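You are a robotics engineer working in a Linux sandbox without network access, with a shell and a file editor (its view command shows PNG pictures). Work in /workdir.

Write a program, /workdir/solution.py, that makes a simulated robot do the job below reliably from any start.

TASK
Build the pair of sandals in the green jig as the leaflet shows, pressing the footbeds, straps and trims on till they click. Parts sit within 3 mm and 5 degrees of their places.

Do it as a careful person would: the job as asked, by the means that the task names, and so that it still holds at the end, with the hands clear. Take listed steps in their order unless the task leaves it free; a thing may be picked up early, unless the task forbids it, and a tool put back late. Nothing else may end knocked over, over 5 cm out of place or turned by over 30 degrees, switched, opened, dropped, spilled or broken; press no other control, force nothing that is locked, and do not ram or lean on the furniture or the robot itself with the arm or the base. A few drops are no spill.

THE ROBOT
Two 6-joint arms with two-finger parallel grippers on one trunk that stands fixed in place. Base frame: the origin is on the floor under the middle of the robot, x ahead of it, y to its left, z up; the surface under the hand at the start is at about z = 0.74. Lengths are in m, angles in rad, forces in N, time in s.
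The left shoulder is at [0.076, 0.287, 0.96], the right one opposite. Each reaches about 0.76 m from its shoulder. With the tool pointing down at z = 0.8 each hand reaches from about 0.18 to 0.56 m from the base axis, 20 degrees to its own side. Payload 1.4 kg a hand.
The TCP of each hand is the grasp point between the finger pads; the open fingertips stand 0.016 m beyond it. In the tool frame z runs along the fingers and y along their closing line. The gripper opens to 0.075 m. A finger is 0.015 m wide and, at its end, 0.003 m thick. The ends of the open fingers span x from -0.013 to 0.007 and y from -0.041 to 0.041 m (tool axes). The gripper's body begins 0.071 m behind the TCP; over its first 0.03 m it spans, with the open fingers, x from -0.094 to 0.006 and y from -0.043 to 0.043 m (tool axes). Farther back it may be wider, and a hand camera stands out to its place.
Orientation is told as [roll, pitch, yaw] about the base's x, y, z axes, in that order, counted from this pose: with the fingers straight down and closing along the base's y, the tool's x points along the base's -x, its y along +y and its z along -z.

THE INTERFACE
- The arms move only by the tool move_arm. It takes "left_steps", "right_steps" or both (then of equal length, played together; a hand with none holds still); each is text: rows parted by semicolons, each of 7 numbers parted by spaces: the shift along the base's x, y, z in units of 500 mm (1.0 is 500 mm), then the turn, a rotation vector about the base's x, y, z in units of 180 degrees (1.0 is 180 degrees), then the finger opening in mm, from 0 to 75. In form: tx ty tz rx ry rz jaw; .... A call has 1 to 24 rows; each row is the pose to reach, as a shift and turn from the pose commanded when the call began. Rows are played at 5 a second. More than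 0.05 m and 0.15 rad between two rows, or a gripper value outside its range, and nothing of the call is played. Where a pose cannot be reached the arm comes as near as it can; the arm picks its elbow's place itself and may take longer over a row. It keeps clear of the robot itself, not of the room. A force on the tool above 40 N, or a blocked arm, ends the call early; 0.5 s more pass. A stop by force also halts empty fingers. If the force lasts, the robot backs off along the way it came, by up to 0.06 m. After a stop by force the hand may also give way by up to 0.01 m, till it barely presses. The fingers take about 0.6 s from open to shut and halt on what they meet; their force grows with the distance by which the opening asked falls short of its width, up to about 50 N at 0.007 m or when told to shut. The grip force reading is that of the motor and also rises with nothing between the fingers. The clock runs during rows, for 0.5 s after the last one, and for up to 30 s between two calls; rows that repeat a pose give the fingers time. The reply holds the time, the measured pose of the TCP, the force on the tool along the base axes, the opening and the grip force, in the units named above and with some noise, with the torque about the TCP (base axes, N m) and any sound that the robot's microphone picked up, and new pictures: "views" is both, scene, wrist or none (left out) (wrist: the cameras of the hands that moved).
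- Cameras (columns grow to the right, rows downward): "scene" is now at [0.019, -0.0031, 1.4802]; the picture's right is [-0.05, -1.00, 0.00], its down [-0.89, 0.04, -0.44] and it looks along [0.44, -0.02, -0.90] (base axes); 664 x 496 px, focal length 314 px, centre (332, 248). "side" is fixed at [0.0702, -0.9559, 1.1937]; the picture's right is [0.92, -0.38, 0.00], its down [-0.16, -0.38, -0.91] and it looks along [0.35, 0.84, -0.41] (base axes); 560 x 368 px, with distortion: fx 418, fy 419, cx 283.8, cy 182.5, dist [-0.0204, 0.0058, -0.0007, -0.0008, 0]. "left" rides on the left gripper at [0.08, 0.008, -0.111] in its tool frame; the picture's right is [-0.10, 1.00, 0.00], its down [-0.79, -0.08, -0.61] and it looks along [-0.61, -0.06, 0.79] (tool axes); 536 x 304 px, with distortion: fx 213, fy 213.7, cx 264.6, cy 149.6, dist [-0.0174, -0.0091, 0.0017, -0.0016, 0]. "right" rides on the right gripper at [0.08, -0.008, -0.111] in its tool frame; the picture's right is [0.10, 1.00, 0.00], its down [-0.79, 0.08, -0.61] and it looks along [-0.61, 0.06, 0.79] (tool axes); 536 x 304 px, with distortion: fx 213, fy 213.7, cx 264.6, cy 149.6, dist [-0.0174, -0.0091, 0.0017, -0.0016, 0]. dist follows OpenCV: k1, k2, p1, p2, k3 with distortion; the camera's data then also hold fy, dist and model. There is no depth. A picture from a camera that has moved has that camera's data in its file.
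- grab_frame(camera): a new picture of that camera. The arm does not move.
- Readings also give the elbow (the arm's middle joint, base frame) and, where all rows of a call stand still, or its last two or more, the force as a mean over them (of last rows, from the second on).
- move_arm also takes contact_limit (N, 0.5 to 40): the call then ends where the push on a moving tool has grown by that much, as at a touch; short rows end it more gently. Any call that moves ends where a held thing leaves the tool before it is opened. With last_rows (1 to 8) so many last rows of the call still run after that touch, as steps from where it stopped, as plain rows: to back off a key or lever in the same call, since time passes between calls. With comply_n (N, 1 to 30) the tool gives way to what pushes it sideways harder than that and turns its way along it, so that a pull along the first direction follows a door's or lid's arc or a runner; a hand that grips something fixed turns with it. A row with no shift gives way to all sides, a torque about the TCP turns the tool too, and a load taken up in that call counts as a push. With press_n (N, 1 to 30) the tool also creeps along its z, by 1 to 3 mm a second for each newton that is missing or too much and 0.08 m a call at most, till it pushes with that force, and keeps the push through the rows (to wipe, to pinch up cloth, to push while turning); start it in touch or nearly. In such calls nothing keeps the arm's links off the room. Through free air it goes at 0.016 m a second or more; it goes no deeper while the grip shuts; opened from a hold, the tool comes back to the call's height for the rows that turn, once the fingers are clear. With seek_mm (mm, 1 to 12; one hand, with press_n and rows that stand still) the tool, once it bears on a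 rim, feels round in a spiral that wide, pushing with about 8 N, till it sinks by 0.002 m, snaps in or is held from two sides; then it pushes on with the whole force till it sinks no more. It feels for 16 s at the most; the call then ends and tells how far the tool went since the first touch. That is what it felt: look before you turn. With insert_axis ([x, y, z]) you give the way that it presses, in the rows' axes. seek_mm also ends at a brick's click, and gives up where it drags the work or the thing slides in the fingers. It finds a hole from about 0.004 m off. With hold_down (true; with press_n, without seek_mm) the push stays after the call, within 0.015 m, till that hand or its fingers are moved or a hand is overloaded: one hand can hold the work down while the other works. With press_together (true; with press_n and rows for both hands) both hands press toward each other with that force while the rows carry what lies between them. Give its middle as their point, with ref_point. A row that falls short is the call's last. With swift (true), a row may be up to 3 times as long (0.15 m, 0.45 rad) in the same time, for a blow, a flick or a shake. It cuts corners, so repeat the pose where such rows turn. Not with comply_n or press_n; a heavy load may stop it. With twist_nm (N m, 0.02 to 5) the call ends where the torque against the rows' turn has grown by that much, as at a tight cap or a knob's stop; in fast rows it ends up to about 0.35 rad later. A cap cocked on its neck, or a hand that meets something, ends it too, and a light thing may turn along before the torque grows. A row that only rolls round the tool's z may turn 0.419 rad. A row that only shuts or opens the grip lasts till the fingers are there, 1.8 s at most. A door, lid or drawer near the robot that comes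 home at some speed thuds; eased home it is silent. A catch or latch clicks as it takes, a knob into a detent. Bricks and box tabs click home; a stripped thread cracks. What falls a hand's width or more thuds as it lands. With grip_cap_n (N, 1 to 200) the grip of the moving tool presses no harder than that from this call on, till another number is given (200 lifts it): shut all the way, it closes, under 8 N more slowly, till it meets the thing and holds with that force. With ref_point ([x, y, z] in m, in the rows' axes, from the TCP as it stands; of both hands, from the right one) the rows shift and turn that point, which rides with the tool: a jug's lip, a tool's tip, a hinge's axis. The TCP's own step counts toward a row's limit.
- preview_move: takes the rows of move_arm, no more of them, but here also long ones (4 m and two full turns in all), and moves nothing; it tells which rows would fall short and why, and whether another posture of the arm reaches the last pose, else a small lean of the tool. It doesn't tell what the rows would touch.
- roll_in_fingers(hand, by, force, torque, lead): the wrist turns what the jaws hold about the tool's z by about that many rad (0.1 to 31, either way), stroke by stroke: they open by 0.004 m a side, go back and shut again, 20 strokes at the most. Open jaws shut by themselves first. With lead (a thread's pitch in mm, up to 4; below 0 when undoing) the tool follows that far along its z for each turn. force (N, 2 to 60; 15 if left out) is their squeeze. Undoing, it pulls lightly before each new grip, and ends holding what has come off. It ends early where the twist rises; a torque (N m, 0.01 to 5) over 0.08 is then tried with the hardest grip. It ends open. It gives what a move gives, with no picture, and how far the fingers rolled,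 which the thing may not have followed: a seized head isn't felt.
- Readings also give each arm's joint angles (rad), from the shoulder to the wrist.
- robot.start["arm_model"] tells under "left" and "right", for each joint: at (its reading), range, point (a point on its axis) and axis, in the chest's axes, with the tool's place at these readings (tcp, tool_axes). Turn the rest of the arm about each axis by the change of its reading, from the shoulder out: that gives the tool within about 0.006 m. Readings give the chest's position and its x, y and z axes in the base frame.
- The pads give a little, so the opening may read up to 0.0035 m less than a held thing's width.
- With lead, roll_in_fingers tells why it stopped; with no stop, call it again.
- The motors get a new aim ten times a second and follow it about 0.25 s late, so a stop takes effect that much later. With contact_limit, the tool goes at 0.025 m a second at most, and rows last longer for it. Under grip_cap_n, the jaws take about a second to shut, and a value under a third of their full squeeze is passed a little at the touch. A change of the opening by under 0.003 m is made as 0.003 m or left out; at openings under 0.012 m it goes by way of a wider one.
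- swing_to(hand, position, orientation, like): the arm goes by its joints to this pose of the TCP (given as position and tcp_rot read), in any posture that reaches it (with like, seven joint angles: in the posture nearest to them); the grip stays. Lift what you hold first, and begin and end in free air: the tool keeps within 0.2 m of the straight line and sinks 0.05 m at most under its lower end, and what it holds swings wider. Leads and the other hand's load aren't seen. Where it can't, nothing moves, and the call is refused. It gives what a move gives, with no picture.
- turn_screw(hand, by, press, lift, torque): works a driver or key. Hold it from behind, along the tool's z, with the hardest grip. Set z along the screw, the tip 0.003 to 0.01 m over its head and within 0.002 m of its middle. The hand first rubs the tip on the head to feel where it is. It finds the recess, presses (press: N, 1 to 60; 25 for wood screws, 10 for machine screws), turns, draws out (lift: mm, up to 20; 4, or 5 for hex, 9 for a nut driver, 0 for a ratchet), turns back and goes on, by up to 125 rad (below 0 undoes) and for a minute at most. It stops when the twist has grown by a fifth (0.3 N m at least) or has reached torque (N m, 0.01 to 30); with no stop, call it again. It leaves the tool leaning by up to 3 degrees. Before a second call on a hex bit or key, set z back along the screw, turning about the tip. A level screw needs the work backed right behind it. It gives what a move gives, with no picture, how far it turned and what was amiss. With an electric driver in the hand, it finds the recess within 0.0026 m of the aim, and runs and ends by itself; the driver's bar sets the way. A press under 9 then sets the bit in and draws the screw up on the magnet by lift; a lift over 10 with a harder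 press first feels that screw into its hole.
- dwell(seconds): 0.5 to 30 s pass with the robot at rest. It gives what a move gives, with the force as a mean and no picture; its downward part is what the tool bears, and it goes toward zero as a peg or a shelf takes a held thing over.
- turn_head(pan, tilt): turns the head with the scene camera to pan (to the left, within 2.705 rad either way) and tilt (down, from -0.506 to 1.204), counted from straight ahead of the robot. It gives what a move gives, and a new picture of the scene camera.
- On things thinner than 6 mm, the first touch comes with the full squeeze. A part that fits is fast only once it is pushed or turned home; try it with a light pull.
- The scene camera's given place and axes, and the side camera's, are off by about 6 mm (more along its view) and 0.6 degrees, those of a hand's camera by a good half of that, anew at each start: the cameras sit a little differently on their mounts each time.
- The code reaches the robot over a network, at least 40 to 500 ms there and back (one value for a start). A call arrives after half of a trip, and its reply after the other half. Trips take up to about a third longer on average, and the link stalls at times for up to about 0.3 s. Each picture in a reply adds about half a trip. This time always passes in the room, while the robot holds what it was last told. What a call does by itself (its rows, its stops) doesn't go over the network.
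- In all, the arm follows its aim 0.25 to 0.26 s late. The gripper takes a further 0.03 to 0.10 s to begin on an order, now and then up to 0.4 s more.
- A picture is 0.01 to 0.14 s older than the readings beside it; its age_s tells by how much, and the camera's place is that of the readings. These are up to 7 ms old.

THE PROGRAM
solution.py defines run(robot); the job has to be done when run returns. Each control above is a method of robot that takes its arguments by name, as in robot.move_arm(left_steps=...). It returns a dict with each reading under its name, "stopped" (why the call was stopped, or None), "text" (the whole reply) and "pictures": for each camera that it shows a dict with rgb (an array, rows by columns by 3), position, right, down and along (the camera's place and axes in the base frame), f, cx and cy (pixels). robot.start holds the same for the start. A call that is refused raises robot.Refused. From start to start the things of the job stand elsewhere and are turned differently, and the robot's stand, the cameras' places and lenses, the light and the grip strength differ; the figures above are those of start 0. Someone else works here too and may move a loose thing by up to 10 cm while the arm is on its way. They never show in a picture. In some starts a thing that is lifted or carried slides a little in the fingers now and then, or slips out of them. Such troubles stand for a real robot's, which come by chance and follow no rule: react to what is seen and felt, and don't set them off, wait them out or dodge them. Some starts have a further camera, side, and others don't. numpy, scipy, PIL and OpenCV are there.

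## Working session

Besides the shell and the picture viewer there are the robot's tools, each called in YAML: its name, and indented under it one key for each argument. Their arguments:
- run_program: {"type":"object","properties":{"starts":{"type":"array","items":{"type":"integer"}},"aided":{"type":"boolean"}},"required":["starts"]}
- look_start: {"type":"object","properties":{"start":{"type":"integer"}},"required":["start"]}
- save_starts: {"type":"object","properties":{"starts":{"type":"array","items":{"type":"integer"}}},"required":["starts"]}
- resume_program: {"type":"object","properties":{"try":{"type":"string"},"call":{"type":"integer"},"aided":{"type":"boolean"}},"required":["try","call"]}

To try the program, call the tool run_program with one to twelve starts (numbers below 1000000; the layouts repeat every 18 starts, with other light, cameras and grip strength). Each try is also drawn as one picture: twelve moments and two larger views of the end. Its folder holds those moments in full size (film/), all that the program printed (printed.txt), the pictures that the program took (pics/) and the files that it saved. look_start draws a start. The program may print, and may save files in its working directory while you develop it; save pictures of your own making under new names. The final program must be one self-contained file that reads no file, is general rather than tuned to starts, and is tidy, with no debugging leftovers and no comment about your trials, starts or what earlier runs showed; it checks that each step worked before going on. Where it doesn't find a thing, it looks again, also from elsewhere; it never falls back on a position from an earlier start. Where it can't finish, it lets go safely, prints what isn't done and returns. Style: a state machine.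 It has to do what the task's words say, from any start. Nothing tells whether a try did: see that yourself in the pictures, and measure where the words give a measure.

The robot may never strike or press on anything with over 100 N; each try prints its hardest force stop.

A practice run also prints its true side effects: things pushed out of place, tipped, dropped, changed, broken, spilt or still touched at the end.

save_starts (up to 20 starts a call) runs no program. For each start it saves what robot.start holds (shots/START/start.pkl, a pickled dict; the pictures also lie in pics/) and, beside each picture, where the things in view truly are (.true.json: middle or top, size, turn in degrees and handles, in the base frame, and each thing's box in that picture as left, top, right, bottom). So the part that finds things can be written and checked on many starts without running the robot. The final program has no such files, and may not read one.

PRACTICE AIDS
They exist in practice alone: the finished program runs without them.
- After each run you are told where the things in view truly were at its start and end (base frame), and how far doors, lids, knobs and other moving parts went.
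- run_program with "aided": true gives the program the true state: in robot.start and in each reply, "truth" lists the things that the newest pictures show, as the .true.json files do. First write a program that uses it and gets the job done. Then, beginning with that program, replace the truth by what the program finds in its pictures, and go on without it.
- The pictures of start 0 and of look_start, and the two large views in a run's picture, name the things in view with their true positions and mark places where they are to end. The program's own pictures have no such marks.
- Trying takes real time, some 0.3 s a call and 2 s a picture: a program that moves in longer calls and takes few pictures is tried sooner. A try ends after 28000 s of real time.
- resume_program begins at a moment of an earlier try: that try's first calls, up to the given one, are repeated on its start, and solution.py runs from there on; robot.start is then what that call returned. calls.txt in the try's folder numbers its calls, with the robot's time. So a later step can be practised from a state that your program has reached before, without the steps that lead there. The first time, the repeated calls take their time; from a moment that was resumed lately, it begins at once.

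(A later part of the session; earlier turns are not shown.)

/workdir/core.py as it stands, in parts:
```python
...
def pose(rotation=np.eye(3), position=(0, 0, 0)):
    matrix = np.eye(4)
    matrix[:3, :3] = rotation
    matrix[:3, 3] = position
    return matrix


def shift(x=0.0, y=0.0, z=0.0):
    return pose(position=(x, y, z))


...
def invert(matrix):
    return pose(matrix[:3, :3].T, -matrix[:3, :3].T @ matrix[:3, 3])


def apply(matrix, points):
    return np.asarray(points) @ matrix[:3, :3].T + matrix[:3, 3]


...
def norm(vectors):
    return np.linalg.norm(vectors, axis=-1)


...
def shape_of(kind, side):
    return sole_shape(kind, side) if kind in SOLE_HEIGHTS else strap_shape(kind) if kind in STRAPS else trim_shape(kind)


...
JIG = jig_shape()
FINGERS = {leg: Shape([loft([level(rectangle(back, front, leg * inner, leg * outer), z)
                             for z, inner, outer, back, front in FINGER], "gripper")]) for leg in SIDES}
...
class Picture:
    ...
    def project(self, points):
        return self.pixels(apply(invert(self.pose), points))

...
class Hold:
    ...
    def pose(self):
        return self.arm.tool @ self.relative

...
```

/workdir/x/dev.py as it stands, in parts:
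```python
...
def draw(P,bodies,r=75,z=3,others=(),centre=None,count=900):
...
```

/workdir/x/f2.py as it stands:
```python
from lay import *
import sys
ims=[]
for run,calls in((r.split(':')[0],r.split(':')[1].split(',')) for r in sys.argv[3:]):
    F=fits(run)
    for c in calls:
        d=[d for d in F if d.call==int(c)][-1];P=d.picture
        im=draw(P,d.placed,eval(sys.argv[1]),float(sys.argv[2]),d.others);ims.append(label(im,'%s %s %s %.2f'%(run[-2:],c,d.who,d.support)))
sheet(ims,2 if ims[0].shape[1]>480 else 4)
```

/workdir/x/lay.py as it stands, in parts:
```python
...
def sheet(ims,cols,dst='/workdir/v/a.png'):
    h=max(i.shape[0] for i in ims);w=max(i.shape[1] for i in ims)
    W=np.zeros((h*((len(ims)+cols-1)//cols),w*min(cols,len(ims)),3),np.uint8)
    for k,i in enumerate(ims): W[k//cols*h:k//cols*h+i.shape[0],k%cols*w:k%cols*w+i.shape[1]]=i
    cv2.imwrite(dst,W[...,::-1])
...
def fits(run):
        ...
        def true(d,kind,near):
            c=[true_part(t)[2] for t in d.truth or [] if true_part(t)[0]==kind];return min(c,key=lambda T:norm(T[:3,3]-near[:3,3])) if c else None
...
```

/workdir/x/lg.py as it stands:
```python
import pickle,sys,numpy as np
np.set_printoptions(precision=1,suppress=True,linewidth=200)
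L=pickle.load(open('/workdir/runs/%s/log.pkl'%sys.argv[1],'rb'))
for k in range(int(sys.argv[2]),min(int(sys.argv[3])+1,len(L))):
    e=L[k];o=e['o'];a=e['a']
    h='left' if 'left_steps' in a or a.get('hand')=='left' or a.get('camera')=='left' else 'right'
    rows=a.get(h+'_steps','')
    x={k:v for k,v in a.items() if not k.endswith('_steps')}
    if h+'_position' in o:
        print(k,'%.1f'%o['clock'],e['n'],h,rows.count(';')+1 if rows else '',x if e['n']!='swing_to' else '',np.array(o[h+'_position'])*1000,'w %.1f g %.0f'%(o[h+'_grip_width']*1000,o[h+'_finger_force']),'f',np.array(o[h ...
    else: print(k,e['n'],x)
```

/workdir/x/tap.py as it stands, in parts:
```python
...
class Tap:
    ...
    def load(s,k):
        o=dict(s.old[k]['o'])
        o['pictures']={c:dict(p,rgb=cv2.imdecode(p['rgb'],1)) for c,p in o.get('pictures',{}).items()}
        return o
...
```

View /workdir/v/a.png

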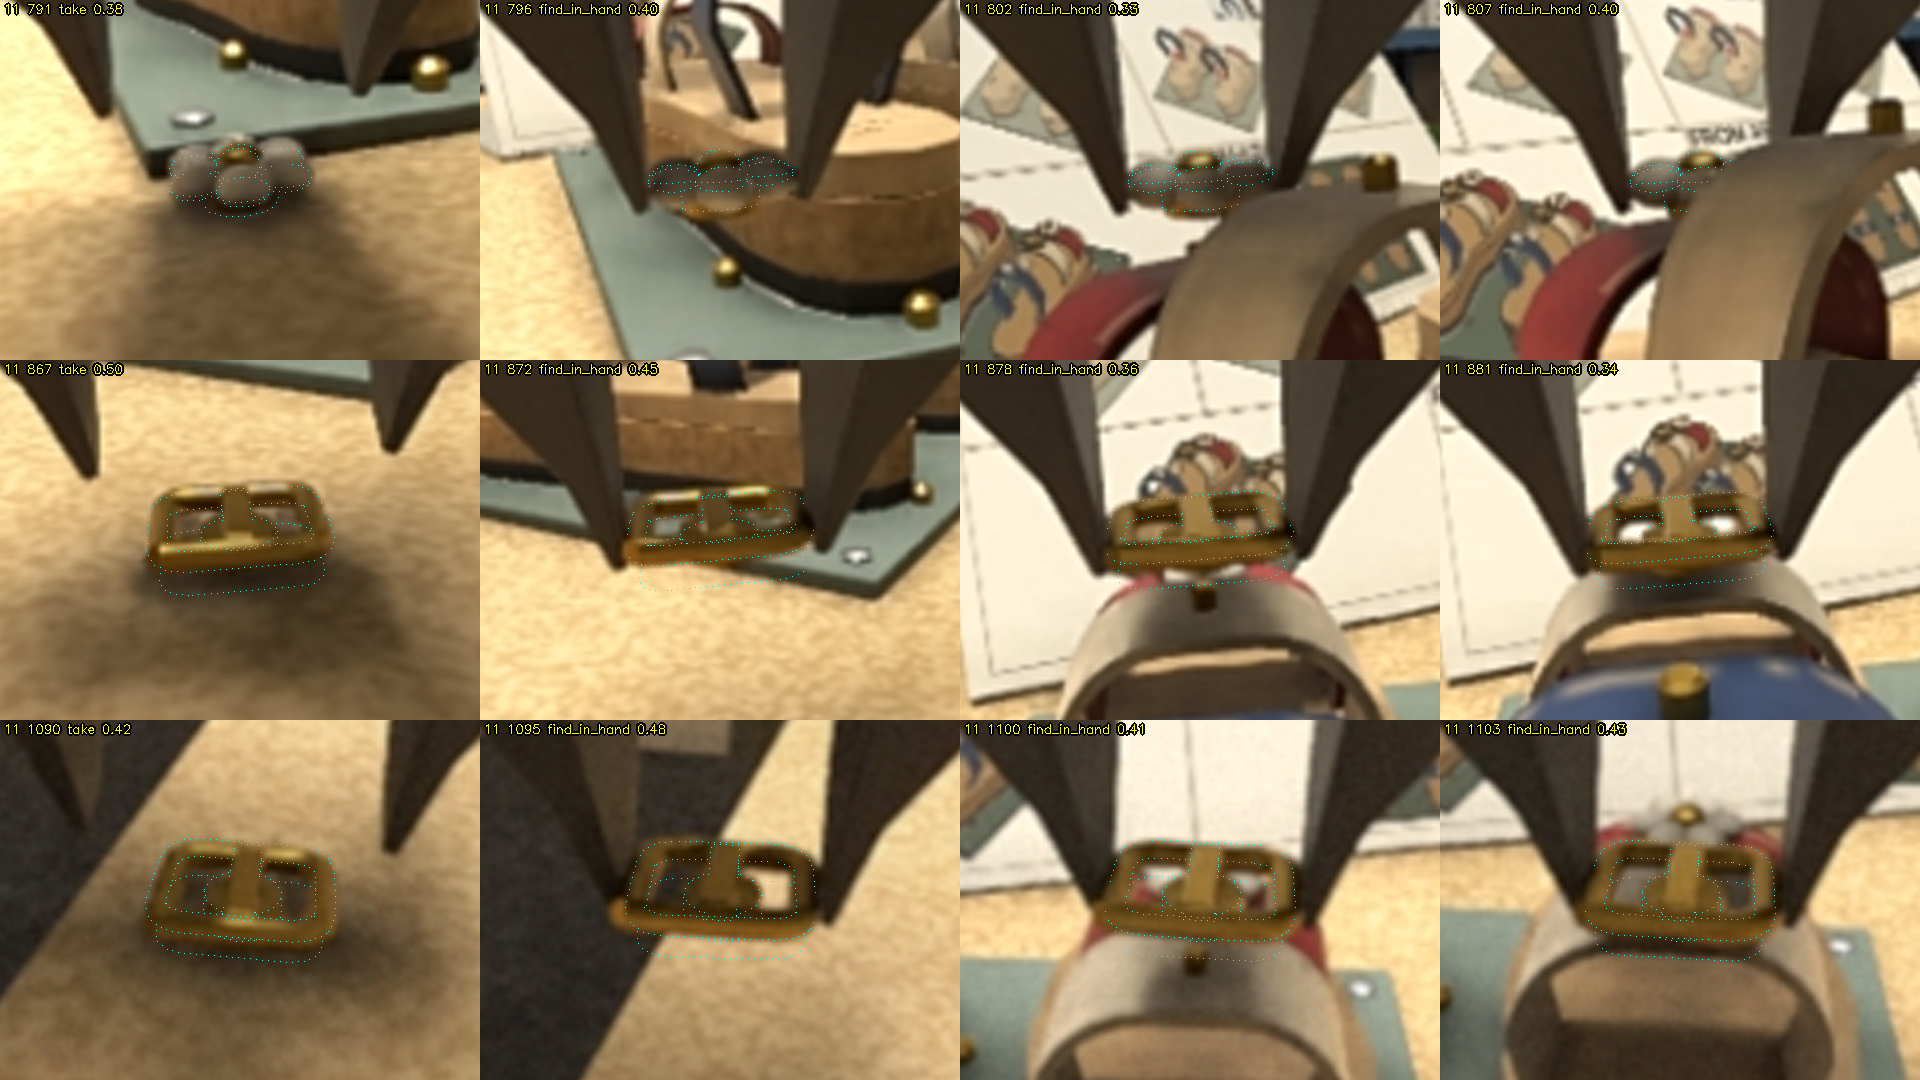

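```bash
cd /workdir/x && cat > f5.py <<'E'
# errors of the 'take' fits against truth, in the frame where the calibrated jig is put on its true place
from lay import *
for run,J in(('027_start11',shift(.55,-.03,.748)),('027_start7',shift(.5,-.08,.748)),('027_start3',shift(.45,.02,.748))):
    F=fits(run);print(run)
    for d in F:
        if d.who=='take':
            T=d.true(d.kind,d.pose)
            if T is None: continue
            G=J@invert(d.jig);c=shape_of(d.kind,1).points;c=(c.min(0)+c.max(0))/2
            E=G@d.pose;cam=(G@d.P['pose'])[:3,3];ray=apply(T,c)-cam;ray/=norm(ray);e=(apply(E,c)-apply(T,c))*1000
            print(d.call,d.kind,d.arm,'sup %.2f'%d.support,apply(T,c)*1000,'err',e,'along %.1f'%(e@ray),'across',e-(e@ray)*ray,'ray %.0f'%np.degrees(np.arccos(-ray[2])))
E
python3 f5.py
```

```text
027_start11
44 outsole 1 sup 0.92 [568.  175.6 757. ] err [-0.9 -0.4 -0.4] along 0.1 across [-1.  -0.3 -0.3] ray 57
138 outsole -1 sup 0.92 [ 551.  -215.4  757. ] err [0.1 0.5 0.4] along 0.1 across [0.1 0.4 0.4] ray 48
162 outsole -1 sup 0.92 [543.  -90.4 769. ] err [0.1 0.8 0. ] along 0.1 across [0.1 0.8 0.1] ray 40
188 cork 1 sup 0.81 [607.  285.4 750. ] err [-1.1 -0.2 -0.5] along -0.6 across [-0.7 -0.3 -0.8] ray 51
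206 cork 1 sup 0.81 [532.6 256.1 750. ] err [-1.1  1.4  0.3] along -1.5 across [-1.  -0.  -0.2] ray 71
233 cork -1 sup 0.82 [ 550.  -334.4  750. ] err [-1.2 -2.  -0.6] along -0.9 across [-0.5 -2.  -1. ] ray 61
261 cork 1 sup 0.83 [550.   28.6 767. ] err [-0.5  0.6  0. ] along -0.4 across [-0.1  0.6 -0.2] ray 60
289 cork -1 sup 0.78 [550.   30.6 767. ] err [-1.6 -2.7  0.4] along -1.8 across [-0.  -2.5 -0.5] ray 60
315 cork 1 sup 0.82 [550.   28.6 767. ] err [-1.6  0.3  0.2] along -1.4 across [-0.5  0.3 -0.6] ray 52
336 cork 1 sup 0.81 [550.   29.6 767. ] err [-2.1 -1.8 -0.2] along -1.8 across [-0.4 -1.9 -0.9] ray 67
362 cork -1 sup 0.76 [550.   28.6 767. ] err [-2.9 -0.7  0.1] along -2.8 across [-0.4 -0.5 -1. ] ray 67
390 footbed -1 sup 0.82 [ 614.  -497.4  744.8] err [ 0.8 -0.1 -0.3] along 0.8 across [ 0.1 -0.1  0.2] ray 52
437 footbed 1 sup 0.76 [576.5 406.3 744.8] err [-2.6 -1.5  1.5] along -1.4 across [-2.9 -1.   0.2] ray 22
454 footbed 1 sup 0.81 [539.4 281.2 744.8] err [-1.6 -0.1  0.5] along -0.8 across [-1.4  0.5 -0. ] ray 53
481 toe 1 sup 0.70 [360. 439. 752.] err [-3.7  0.5  0.1] along -1.1 across [-3.4  0.3 -0.9] ray 18
514 toe 1 sup 0.81 [368.  72. 761.] err [-2.4 -1.8 -0.2] along -2.7 across [-0.  -0.7 -1. ] ray 73
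541 toe 1 sup 0.89 [ 393. -240.  752.] err [ 1.6 -0.2  1.1] along -0.2 across [ 1.6 -0.3  1. ] ray 65
585 instep -1 sup 0.70 [ 371.  -364.9  753. ] err [-0.3 -2.1  0.6] along -1.3 across [ 0.2 -1.6 -0.6] ray 30
617 instep -1 sup 0.66 [347.  127.  768.9] err [-2.1 -1.4  1.6] along -2.4 across [-0.1 -1.7  0.2] ray 56
645 instep -1 sup 0.71 [347.1 219.  753. ] err [-3.5  0.8  1.3] along -0.4 across [-3.5  1.1  1.1] ray 54
682 ankle 1 sup 0.88 [461. 419. 751.] err [-2.2 -0.8 -0.6] along -2.1 across [-0.5  0.2 -1.2] ray 74
698 ankle 1 sup 0.76 [519. 190. 778.] err [-2.1  0.3  0.2] along -0.2 across [-2.1  0.2  0.1] ray 48
725 ankle -1 sup 0.87 [497.   28.  817.9] err [ -96.5 -502.4  -66.3] along -513.0 across [ 26.2  -4.6 -47.2] ray 92
741 ankle -1 sup 0.71 [497.   28.  817.9] err [  33.3 -406.3  -40.1] along -384.2 across [ -28.5  -38.8 -133.6] ray 76
767 flower -1 sup 0.59 [350.  -46.  744.9] err [-2.1  2.4  0.4] along 2.4 across [-1.5  0.3  1.5] ray 63
791 flower 1 sup 0.38 [401.   80.  744.9] err [ 0.3 -0.4 -0.6] along 0.5 across [-0.2 -0.3 -0.4] ray 70
867 buckle 1 sup 0.50 [410.  184.  743.9] err [-0.3 -0.3 -0.5] along 0.3 across [-0.5 -0.1 -0.4] ray 63
1058 buckle 1 sup 0.44 [527.  115.  743.9] err [ 1.1  5.5 -0.1] along -5.2 across [-0.   0.7 -1.9] ray 70
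1090 buckle -1 sup 0.42 [343.    7.  743.9] err [-3.   1.9  0.2] along 1.9 across [-2.7  0.4  1.3] ray 55
1147 dome -1 sup 0.44 [ 341. -144.  746.] err [60.4 -8.7  0.4] along 20.1 across [ 52.5 -16.7  17.1] ray 34
1320 dome -1 sup 0.35 [ 341. -144.  746.] err [-3.5 -1.7 -0.4] along -1.6 across [-2.8 -1.6 -1.7] ray 31
027_start7
50 outsole 1 sup 0.97 [565.1 100.6 757. ] err [-0.4  3.2  0.4] along -1.1 across [ 0.4  3.  -0.3] ray 52
74 outsole -1 sup 0.89 [ 584.1 -278.4  757. ] err [-0.9 -0.6  1. ] along -1.4 across [-0.  -0.6  0. ] ray 43
98 cork 1 sup 0.79 [545.  216.6 750. ] err [ 0.6  2.9 -0.2] along 0.3 across [ 0.4  3.  -0.1] ray 70
125 cork -1 sup 0.81 [ 526.  -409.4  750. ] err [-1.8  0.5  0.7] along -1.8 across [-0.4  0.6 -0.4] ray 53
151 cork 1 sup 0.84 [500.  -21.4 767. ] err [-0.8  0.1  0.8] along -1.2 across [0.1 0.1 0.1] ray 53
178 cork -1 sup 0.85 [500.  -21.4 767. ] err [-2.4 -0.4  0.4] along -2.2 across [-0.6 -0.3 -0.9] ray 53
203 cork 1 sup 0.85 [500.  -21.4 767. ] err [-1.3 -0.1 -0.1] along -1.1 across [-0.4 -0.1 -0.7] ray 59
230 cork -1 sup 0.86 [500.  -20.4 767. ] err [-2.5 -0.3  0.2] along -2.3 across [-0.5 -0.2 -0.9] ray 60
256 cork -1 sup 0.80 [501.  -21.4 767. ] err [-2.6  0.6  0.2] along -2.0 across [-1.2  0.6 -1.2] ray 45
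027_start3
41 outsole 1 sup 0.93 [446.9 193.6 757. ] err [ 0.4 -0.5  0.2] along -0.5 across [ 0.3 -0.3 -0.2] ray 31
66 outsole -1 sup 0.94 [ 457.  -180.4  757. ] err [1.1 2.3 1.4] along -2.3 across [ 0.7  1.6 -0.7] ray 22
92 cork 1 sup 0.72 [520.  337.6 750. ] err [-1.1  1.5  0.3] along -1.1 across [-0.2  1.4 -0.3] ray 55
210 cork -1 sup 0.76 [ 468.  -299.4  750. ] err [-1.  -1.   1.4] along -1.7 across [ 0.3 -0.9  0.3] ray 51
254 cork 1 sup 0.88 [450.   78.6 767. ] err [-0.9 -1.3  1.1] along -1.3 across [-0.1 -1.4  0. ] ray 38
278 footbed 1 sup 0.80 [566.9 485.6 744.8] err [ 1.7 -1.4  3.5] along -0.9 across [ 2.4 -1.3  3. ] ray 54
309 footbed -1 sup 0.85 [ 567.1 -417.4  744.8] err [-0.5 -1.   1.1] along -1.0 across [ 0.3 -1.1  0.4] ray 52
340 toe 1 sup 0.83 [ 269. -173.  752.] err [-4.1 -0.  -0.7] along -0.8 across [-3.8 -0.5 -1.3] ray 43
385 toe 1 sup 0.70 [269. 359. 752.] err [2.2 0.4 1.7] along -1.1 across [ 2.5 -0.1  0.8] ray 30
431 instep -1 sup 0.73 [ 375.  -522.1  753. ] err [-0.7 -2.3  1. ] along -1.0 across [-0.2 -2.4  0.1] ray 27
472 instep 1 sup 0.47 [295.  244.  768.9] err [ 2.8 -0.5  0.7] along 1.3 across [ 1.9 -0.4  1.7] ray 41
```

```bash
cd /workdir/x && python3 lg.py 027_start11 1086 1096; cat > f6.py <<'E'
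from lay import *
F=fits('027_start11');J=shift(.55,-.03,.748);ims=[]
for c in (1090,1095):
    d=[d for d in F if d.call==c][-1];P=d.picture
    B=d.placed+[(JIG,d.jig)]+[b for b in d.others if b[0] in FINGERS.values()]
    ims.append(draw(P,B,(268,152),1.8,(),P.centre,3000))
d=[d for d in F if d.call==1090][-1];P=d.picture
ims.append(draw(P,d.placed+d.others[:2],(80,45),6,(),P.project(d.pose[:3,3])+(0,10),3000))
d=[d for d in F if d.call==1095][-1];P=d.picture
ims.append(draw(P,d.placed+d.others[:2],(80,45),6,(),P.project(d.pose[:3,3])+(0,10),3000))
sheet(ims,2)
E
python3 f6.py
```

```text
1086 2200.8 move_arm right 13 {} [ 425.1 -396.4  918.8] w 49.8 g 0 f [ 1.6 -0.4  0.6]  
1087 2204.2 move_arm right 13 {} [336.9   8.9 813.6] w 49.8 g 0 f [ 0.4 -0.3  1.5]  
1088 grab_frame {'camera': 'right'}
1089 2206.2 move_arm right 2 {} [336.2   7.9 780.6] w 49.8 g 0 f [-0.8 -0.8  0.4]  
1090 grab_frame {'camera': 'right'}
1091 2208.5 move_arm right 4 {} [334.6  10.4 762.5] w 49.8 g 0 f [ 0.4 -1.5  3.3]  
1092 2211.2 move_arm right 3 {'grip_cap_n': 10} [335.8  11.4 762.6] w 33.3 g 9 f [ 0.  -0.4  1.3]  
1093 2212.6 move_arm right 3 {'grip_cap_n': 200} [335.9  11.4 762.6] w 32.5 g 56 f [ 0.  -1.1  0.6]  
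1094 2214.7 move_arm right 6 {} [335.5  10.4 812.5] w 32.5 g 56 f [ 1.9  2.3 -1.6]  
1095 grab_frame {'camera': 'right'}
1096 2220.3 move_arm right 17 {} [562.1 -85.1 904. ] w 32.5 g 56 f [2.3 0.3 0.1]  
```

View /workdir/v/a.png

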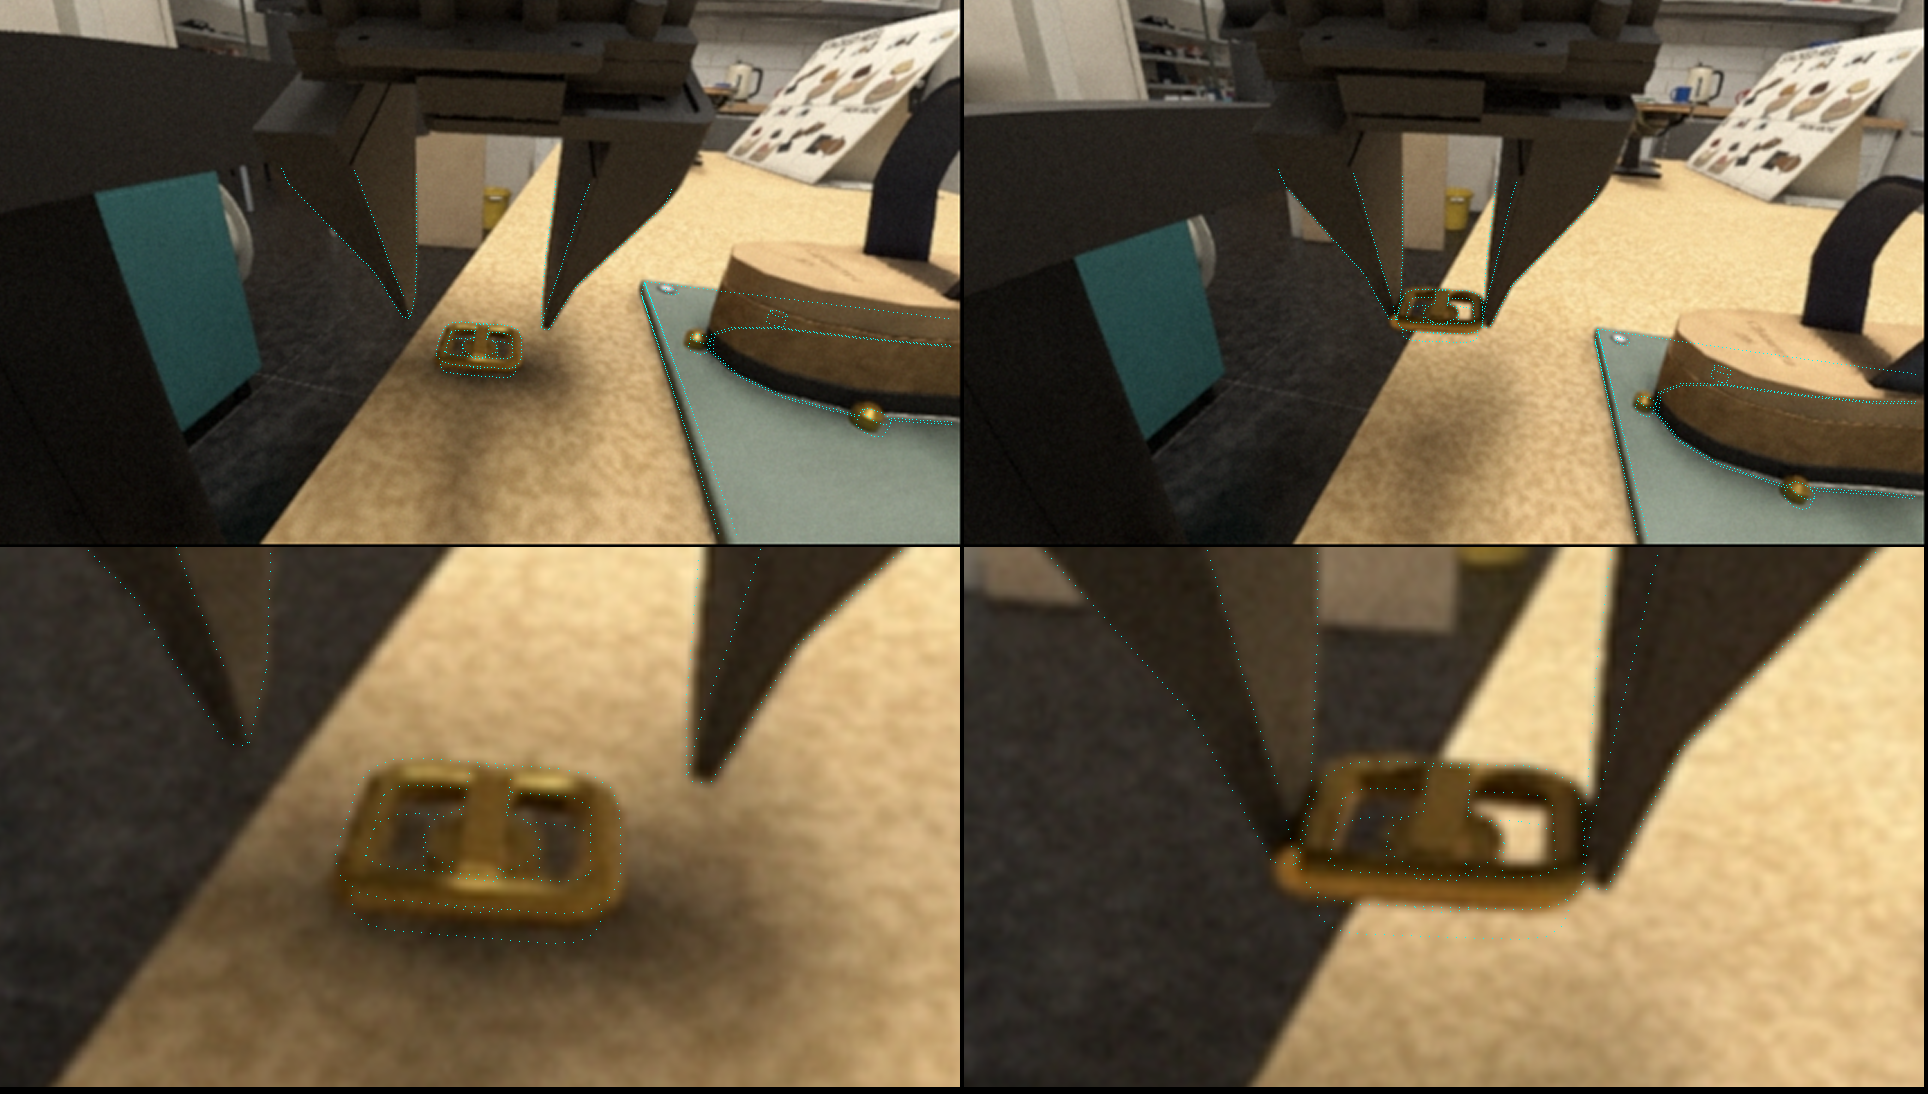

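```bash
cd /workdir/x && grep -v "cpu 0$" ../runs/027_start3/trace.txt | awk '$1>=464 && $1<530' | cut -c1-130 | grep -v "fit find_sandal" | head -70; python3 - <<'E'
import pickle
log=pickle.load(open('/workdir/runs/027_start3/log.pkl','rb'))
for c in range(470,560):
    if log[c]['n']=='grab_frame':
        ts=[t for t in log[c]['o'].get('truth') or [] if t['name']=='instep strap' and t['centre'][1]>.03]
        print(c,[(t['centre'],t['yaw'],t['tilt'],t['foot_top_z']) for t in ts])
E
python3 f2.py "(120,90)" 2 027_start3:472,478,483,486
```

```text
 464  888s     bear_down 22 snaps 1 [ 0.4 -0.3 -1.5 -2.8 -4.9  1.8] f [-1.6  1.8  4.9]
 465  889s     bear_down 0.5 snaps 1 [ 0.3 -0.4 -1.3 -1.6 -4.1  1.3] f [-0.7  0.2  1. ]
 468  893s     fit locate 0.83 530 [-1.2 -0.1  0.5  1.9 -1.   1.1]
 468  893s     fit find_in_place 0.74 342 [-0.4  0.1  0.2  2.1  1.   1.9]
 470  897s approach  cpu 1
 472  899s     fit take 0.47 336 [-0.1 -1.   0.7 -1.6  4.6  0.2]
 473  901s     lower [-1.2  0.7 -0.8  3.2  1.4 -1.4]
 477  907s     fit find_in_hand 0.54 394 [-0.7  0.6  1.1 10.1 41.7 11.3]
 477  907s     fit find_in_hand 0.60 428 [-0.1  0.   0.2 -0.3 -2.4  0.9]
 480  911s     fit locate 0.77 624 [-0.4 -0.4 -0.2 -4.   0.1 -2.2]
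 480  911s     fit find_in_hand 0.42 448 [ -0.3  -0.1  -0.3  -6.3 -42.3  18.9]
 480  911s     measure [  0.9   0.1  20.3  -4.7 -37.4  16.7]
 483  914s     fit locate 0.80 623 [ 0.8 -0.5  0.5 -5.2 -2.1  2. ]
 483  914s     fit find_in_hand 0.48 476 [  0.    0.3   0.6   4.2 -10.3   0.4]
 483  914s     measure [-0.9 -0.1 11.1  6.9 -8.4 -7.2]
 486  917s align  cpu 1
 488  923s     fit locate 0.76 617 [ 0.2 -0.   0.4 -2.1 -2.3  0.5]
 488  923s     fit find_in_hand 0.49 465 [  0.4  -0.3   0.3  -8.6 -10.5   3.2]
 488  923s     measure [-1.4 -0.6  5.9 -5.8  1.4 10.1]
 491  926s     fit locate 0.80 649 [ 0.6 -0.3 -0.1 -3.1 -1.8  2.3]
 491  926s     fit find_in_hand 0.45 446 [ 0.2  0.  -0.1  1.8 -4.7  0.8]
 491  926s     measure [-0.4  0.5 18.5 -0.6 -0.5  3.5]
 493  928s     fit locate 0.77 664 [ 0.2 -0.4 -0.3 -1.8 -1.   1. ]
 493  928s     fit find_in_hand 0.46 471 [ 0.   0.2 -0.   4.3  0.3 -0.7]
 493  928s     measure [ 0.6  0.1 13.5  1.2 -4.1 -0.4]
 494  929s align  cpu 1
 496  935s     fit locate 0.75 626 [ 0.3  0.   0.1 -2.4 -0.6  1.7]
 496  935s     fit find_in_hand 0.49 475 [ 0.  -0.1  0.3 -4.  -4.8 -3.9]
 496  935s     measure [-0.8 -0.1  6.7  3.1 -2.5 -0.9]
 499  939s     fit locate 0.81 610 [ 0.5  0.1  0.  -3.9 -1.4  0.7]
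 499  939s     fit find_in_hand 0.42 446 [ 0.  -0.1 -0.2 -2.2  1.  -1.2]
 499  939s     measure [ 0.8 -0.5 21.2 -0.5 -3.1  1.8]
 501  940s     fit locate 0.79 652 [-0.   0.1 -0.  -3.  -1.2  0.8]
 501  940s     fit find_in_hand 0.46 469 [ 0.1  0.1 -0.1  2.8  0.7  3.5]
 501  940s     measure [ 0.8 -0.2 13.8  1.2 -2.1  1.9]
 502  942s align  cpu 1
 504  948s     fit locate 0.77 598 [ 0.  -0.1 -0.1 -2.1 -0.9 -0.8]
 504  948s     fit find_in_hand 0.52 474 [-0.  -0.2  0.1 -3.8 -1.1 -4.9]
 504  948s     measure [-0.9 -0.2  6.5 -3.2  1.  -1.9]
 507  951s     fit locate 0.79 641 [ 0.  -0.5  0.  -4.  -1.7 -0.5]
 507  951s     fit find_in_hand 0.44 444 [ 0.1 -0.1 -0.3  1.4  2.2  2.1]
 507  951s     measure [ 0.7 -0.7 19.   0.6  2.8  4.1]
 509  953s     fit locate 0.79 626 [-0.5 -0.7 -0.2 -2.7 -1.  -2.3]
 509  953s     fit find_in_hand 0.49 473 [ 0.   0.2  0.1  3.5 -1.3  1.1]
 509  953s     measure [-0.5  0.2 12.2  4.4  1.2 -0.8]
 510  954s align  cpu 1
 512  960s     fit locate 0.76 602 [ 0.1 -0.4 -0.1 -2.8 -0.8 -0.3]
 512  960s     fit find_in_hand 0.51 471 [ 0.  -0.1  0.1 -1.5 -2.2 -1.1]
 512  960s     measure [-0.7 -0.3  6.4  4.8 -4.4 -1.6]
 512  960s !! insert the instep does not go into its place
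 513  960s     fit find_in_hand 0.47 429 [  0.3  -0.5  -0.3  -9.4  -1.6 -11.1]
 513  960s     fit find_in_hand 0.46 428 [ 0.1 -0.1  0.  -1.3 -2.5 -6.5]
 513  960s inspect fit w=61.6 cpu 1
 516  965s     fit locate 0.79 617 [ 0.2  0.1 -0.2 -2.6 -1.2  0.3]
 516  965s     fit find_in_hand 0.50 447 [-0.2 -0.1 -0.3 -0.9  5.9  0.9]
 516  965s     measure [-1.1 -0.3 19.3  3.2  9.6  1.9]
 518  967s     fit locate 0.79 626 [ 0.1  0.1  0.  -3.1  0.  -0.5]
 518  967s     fit find_in_hand 0.50 475 [-0.1  0.3  0.1  5.9  0.3  1.3]
 518  967s     measure [-0.5 -0.1 13.9  9.3  4.5  3.1]
 519  968s align  cpu 1
 521  974s     fit locate 0.74 628 [-0.1  0.2  0.2 -3.9 -0.5 -0.7]
 521  974s     fit find_in_hand 0.50 471 [ 0.2  0.   0.3 -1.  -6.5  2. ]
 521  974s     measure [-0.5 -0.3  6.3  0.2 -0.8  6.4]
 524  978s     fit locate 0.81 646 [ 0.2  0.1  0.2 -4.7 -1.5  0.5]
 524  978s     fit find_in_hand 0.51 449 [-0.2 -0.1 -0.2 -1.9  5.7 -1.9]
 524  978s     measure [-1.1  0.  19.8  1.3 11.2 -0.7]
 526  979s     fit locate 0.79 634 [ 0.  -0.  -0.  -3.2 -0.5 -0. ]
 526  979s     fit find_in_hand 0.46 474 [ 0.   0.3 -0.   7.5  0.7  4.5]
 526  979s     measure [-0.  -0.1 14.4  3.2  1.6  2.8]
 527  981s align  cpu 1
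470 [([0.295, 0.244, 0.769], -90.0, 0, [0.74, 0.798])]
472 [([0.295, 0.244, 0.769], -90.0, 0, [0.74, 0.798])]
477 [([0.296, 0.243, 0.818], -90.0, 0, [0.789, 0.847])]
480 [([0.477, 0.078, 0.826], -90.0, 1, [0.797, 0.856])]
483 [([0.477, 0.077, 0.817], -91.0, 3, [0.787, 0.847])]
488 [([0.477, 0.078, 0.812], -91.0, 4, [0.782, 0.842])]
491 [([0.478, 0.078, 0.824], -91.0, 4, [0.794, 0.854])]
493 [([0.478, 0.077, 0.819], -91.0, 4, [0.789, 0.849])]
496 [([0.477, 0.077, 0.812], -91.0, 4, [0.782, 0.842])]
499 [([0.479, 0.077, 0.827], -91.0, 4, [0.797, 0.857])]
501 [([0.479, 0.077, 0.82], -91.0, 4, [0.79, 0.85])]
504 [([0.478, 0.077, 0.812], -91.0, 5, [0.782, 0.842])]
507 [([0.48, 0.077, 0.825], -91.0, 5, [0.795, 0.855])]
509 [([0.479, 0.078, 0.818], -91.0, 5, [0.788, 0.848])]
512 [([0.479, 0.077, 0.812], -91.0, 4, [0.782, 0.842])]
513 [([0.479, 0.077, 0.812], -91.0, 4, [0.782, 0.842])]
516 [([0.478, 0.077, 0.825], -90.0, 5, [0.795, 0.856])]
518 [([0.479, 0.077, 0.82], -90.0, 5, [0.79, 0.85])]
521 [([0.479, 0.078, 0.812], -90.0, 5, [0.782, 0.842])]
524 [([0.478, 0.078, 0.826], -91.0, 5, [0.796, 0.856])]
526 [([0.479, 0.078, 0.82], -91.0, 4, [0.79, 0.85])]
529 [([0.479, 0.078, 0.814], -91.0, 4, [0.784, 0.844])]
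532 [([0.478, 0.078, 0.824], -91.0, 5, [0.794, 0.854])]
534 [([0.479, 0.077, 0.819], -91.0, 4, [0.789, 0.849])]
537 [([0.479, 0.078, 0.812], -91.0, 5, [0.782, 0.842])]
540 [([0.479, 0.079, 0.826], -91.0, 5, [0.796, 0.856])]
542 [([0.48, 0.078, 0.82], -90.0, 4, [0.79, 0.85])]
545 [([0.479, 0.078, 0.812], -90.0, 4, [0.782, 0.842])]
546 [([0.479, 0.078, 0.812], -90.0, 4, [0.782, 0.842])]
549 [([0.48, 0.078, 0.828], -90.0, 4, [0.798, 0.858])]
551 [([0.479, 0.078, 0.819], -90.0, 4, [0.789, 0.849])]
556 [([0.479, 0.078, 0.812], -90.0, 4, [0.782, 0.842])]
559 [([0.479, 0.079, 0.824], -90.0, 5, [0.794, 0.855])]Traceback (most recent call last):
  File "/workdir/x/f2.py", line 7, in <module>
    d=[d for d in F if d.call==int(c)][-1];P=d.picture
      ~~~~~~~~~~~~~~~~~~~~~~~~~~~~~~~~^^^^
IndexError: list index out of range
```

```bash
cd /workdir/x; python3 f2.py "(120,90)" 3.5 027_start3:472,477,480,488
```

```text
(no output)
```

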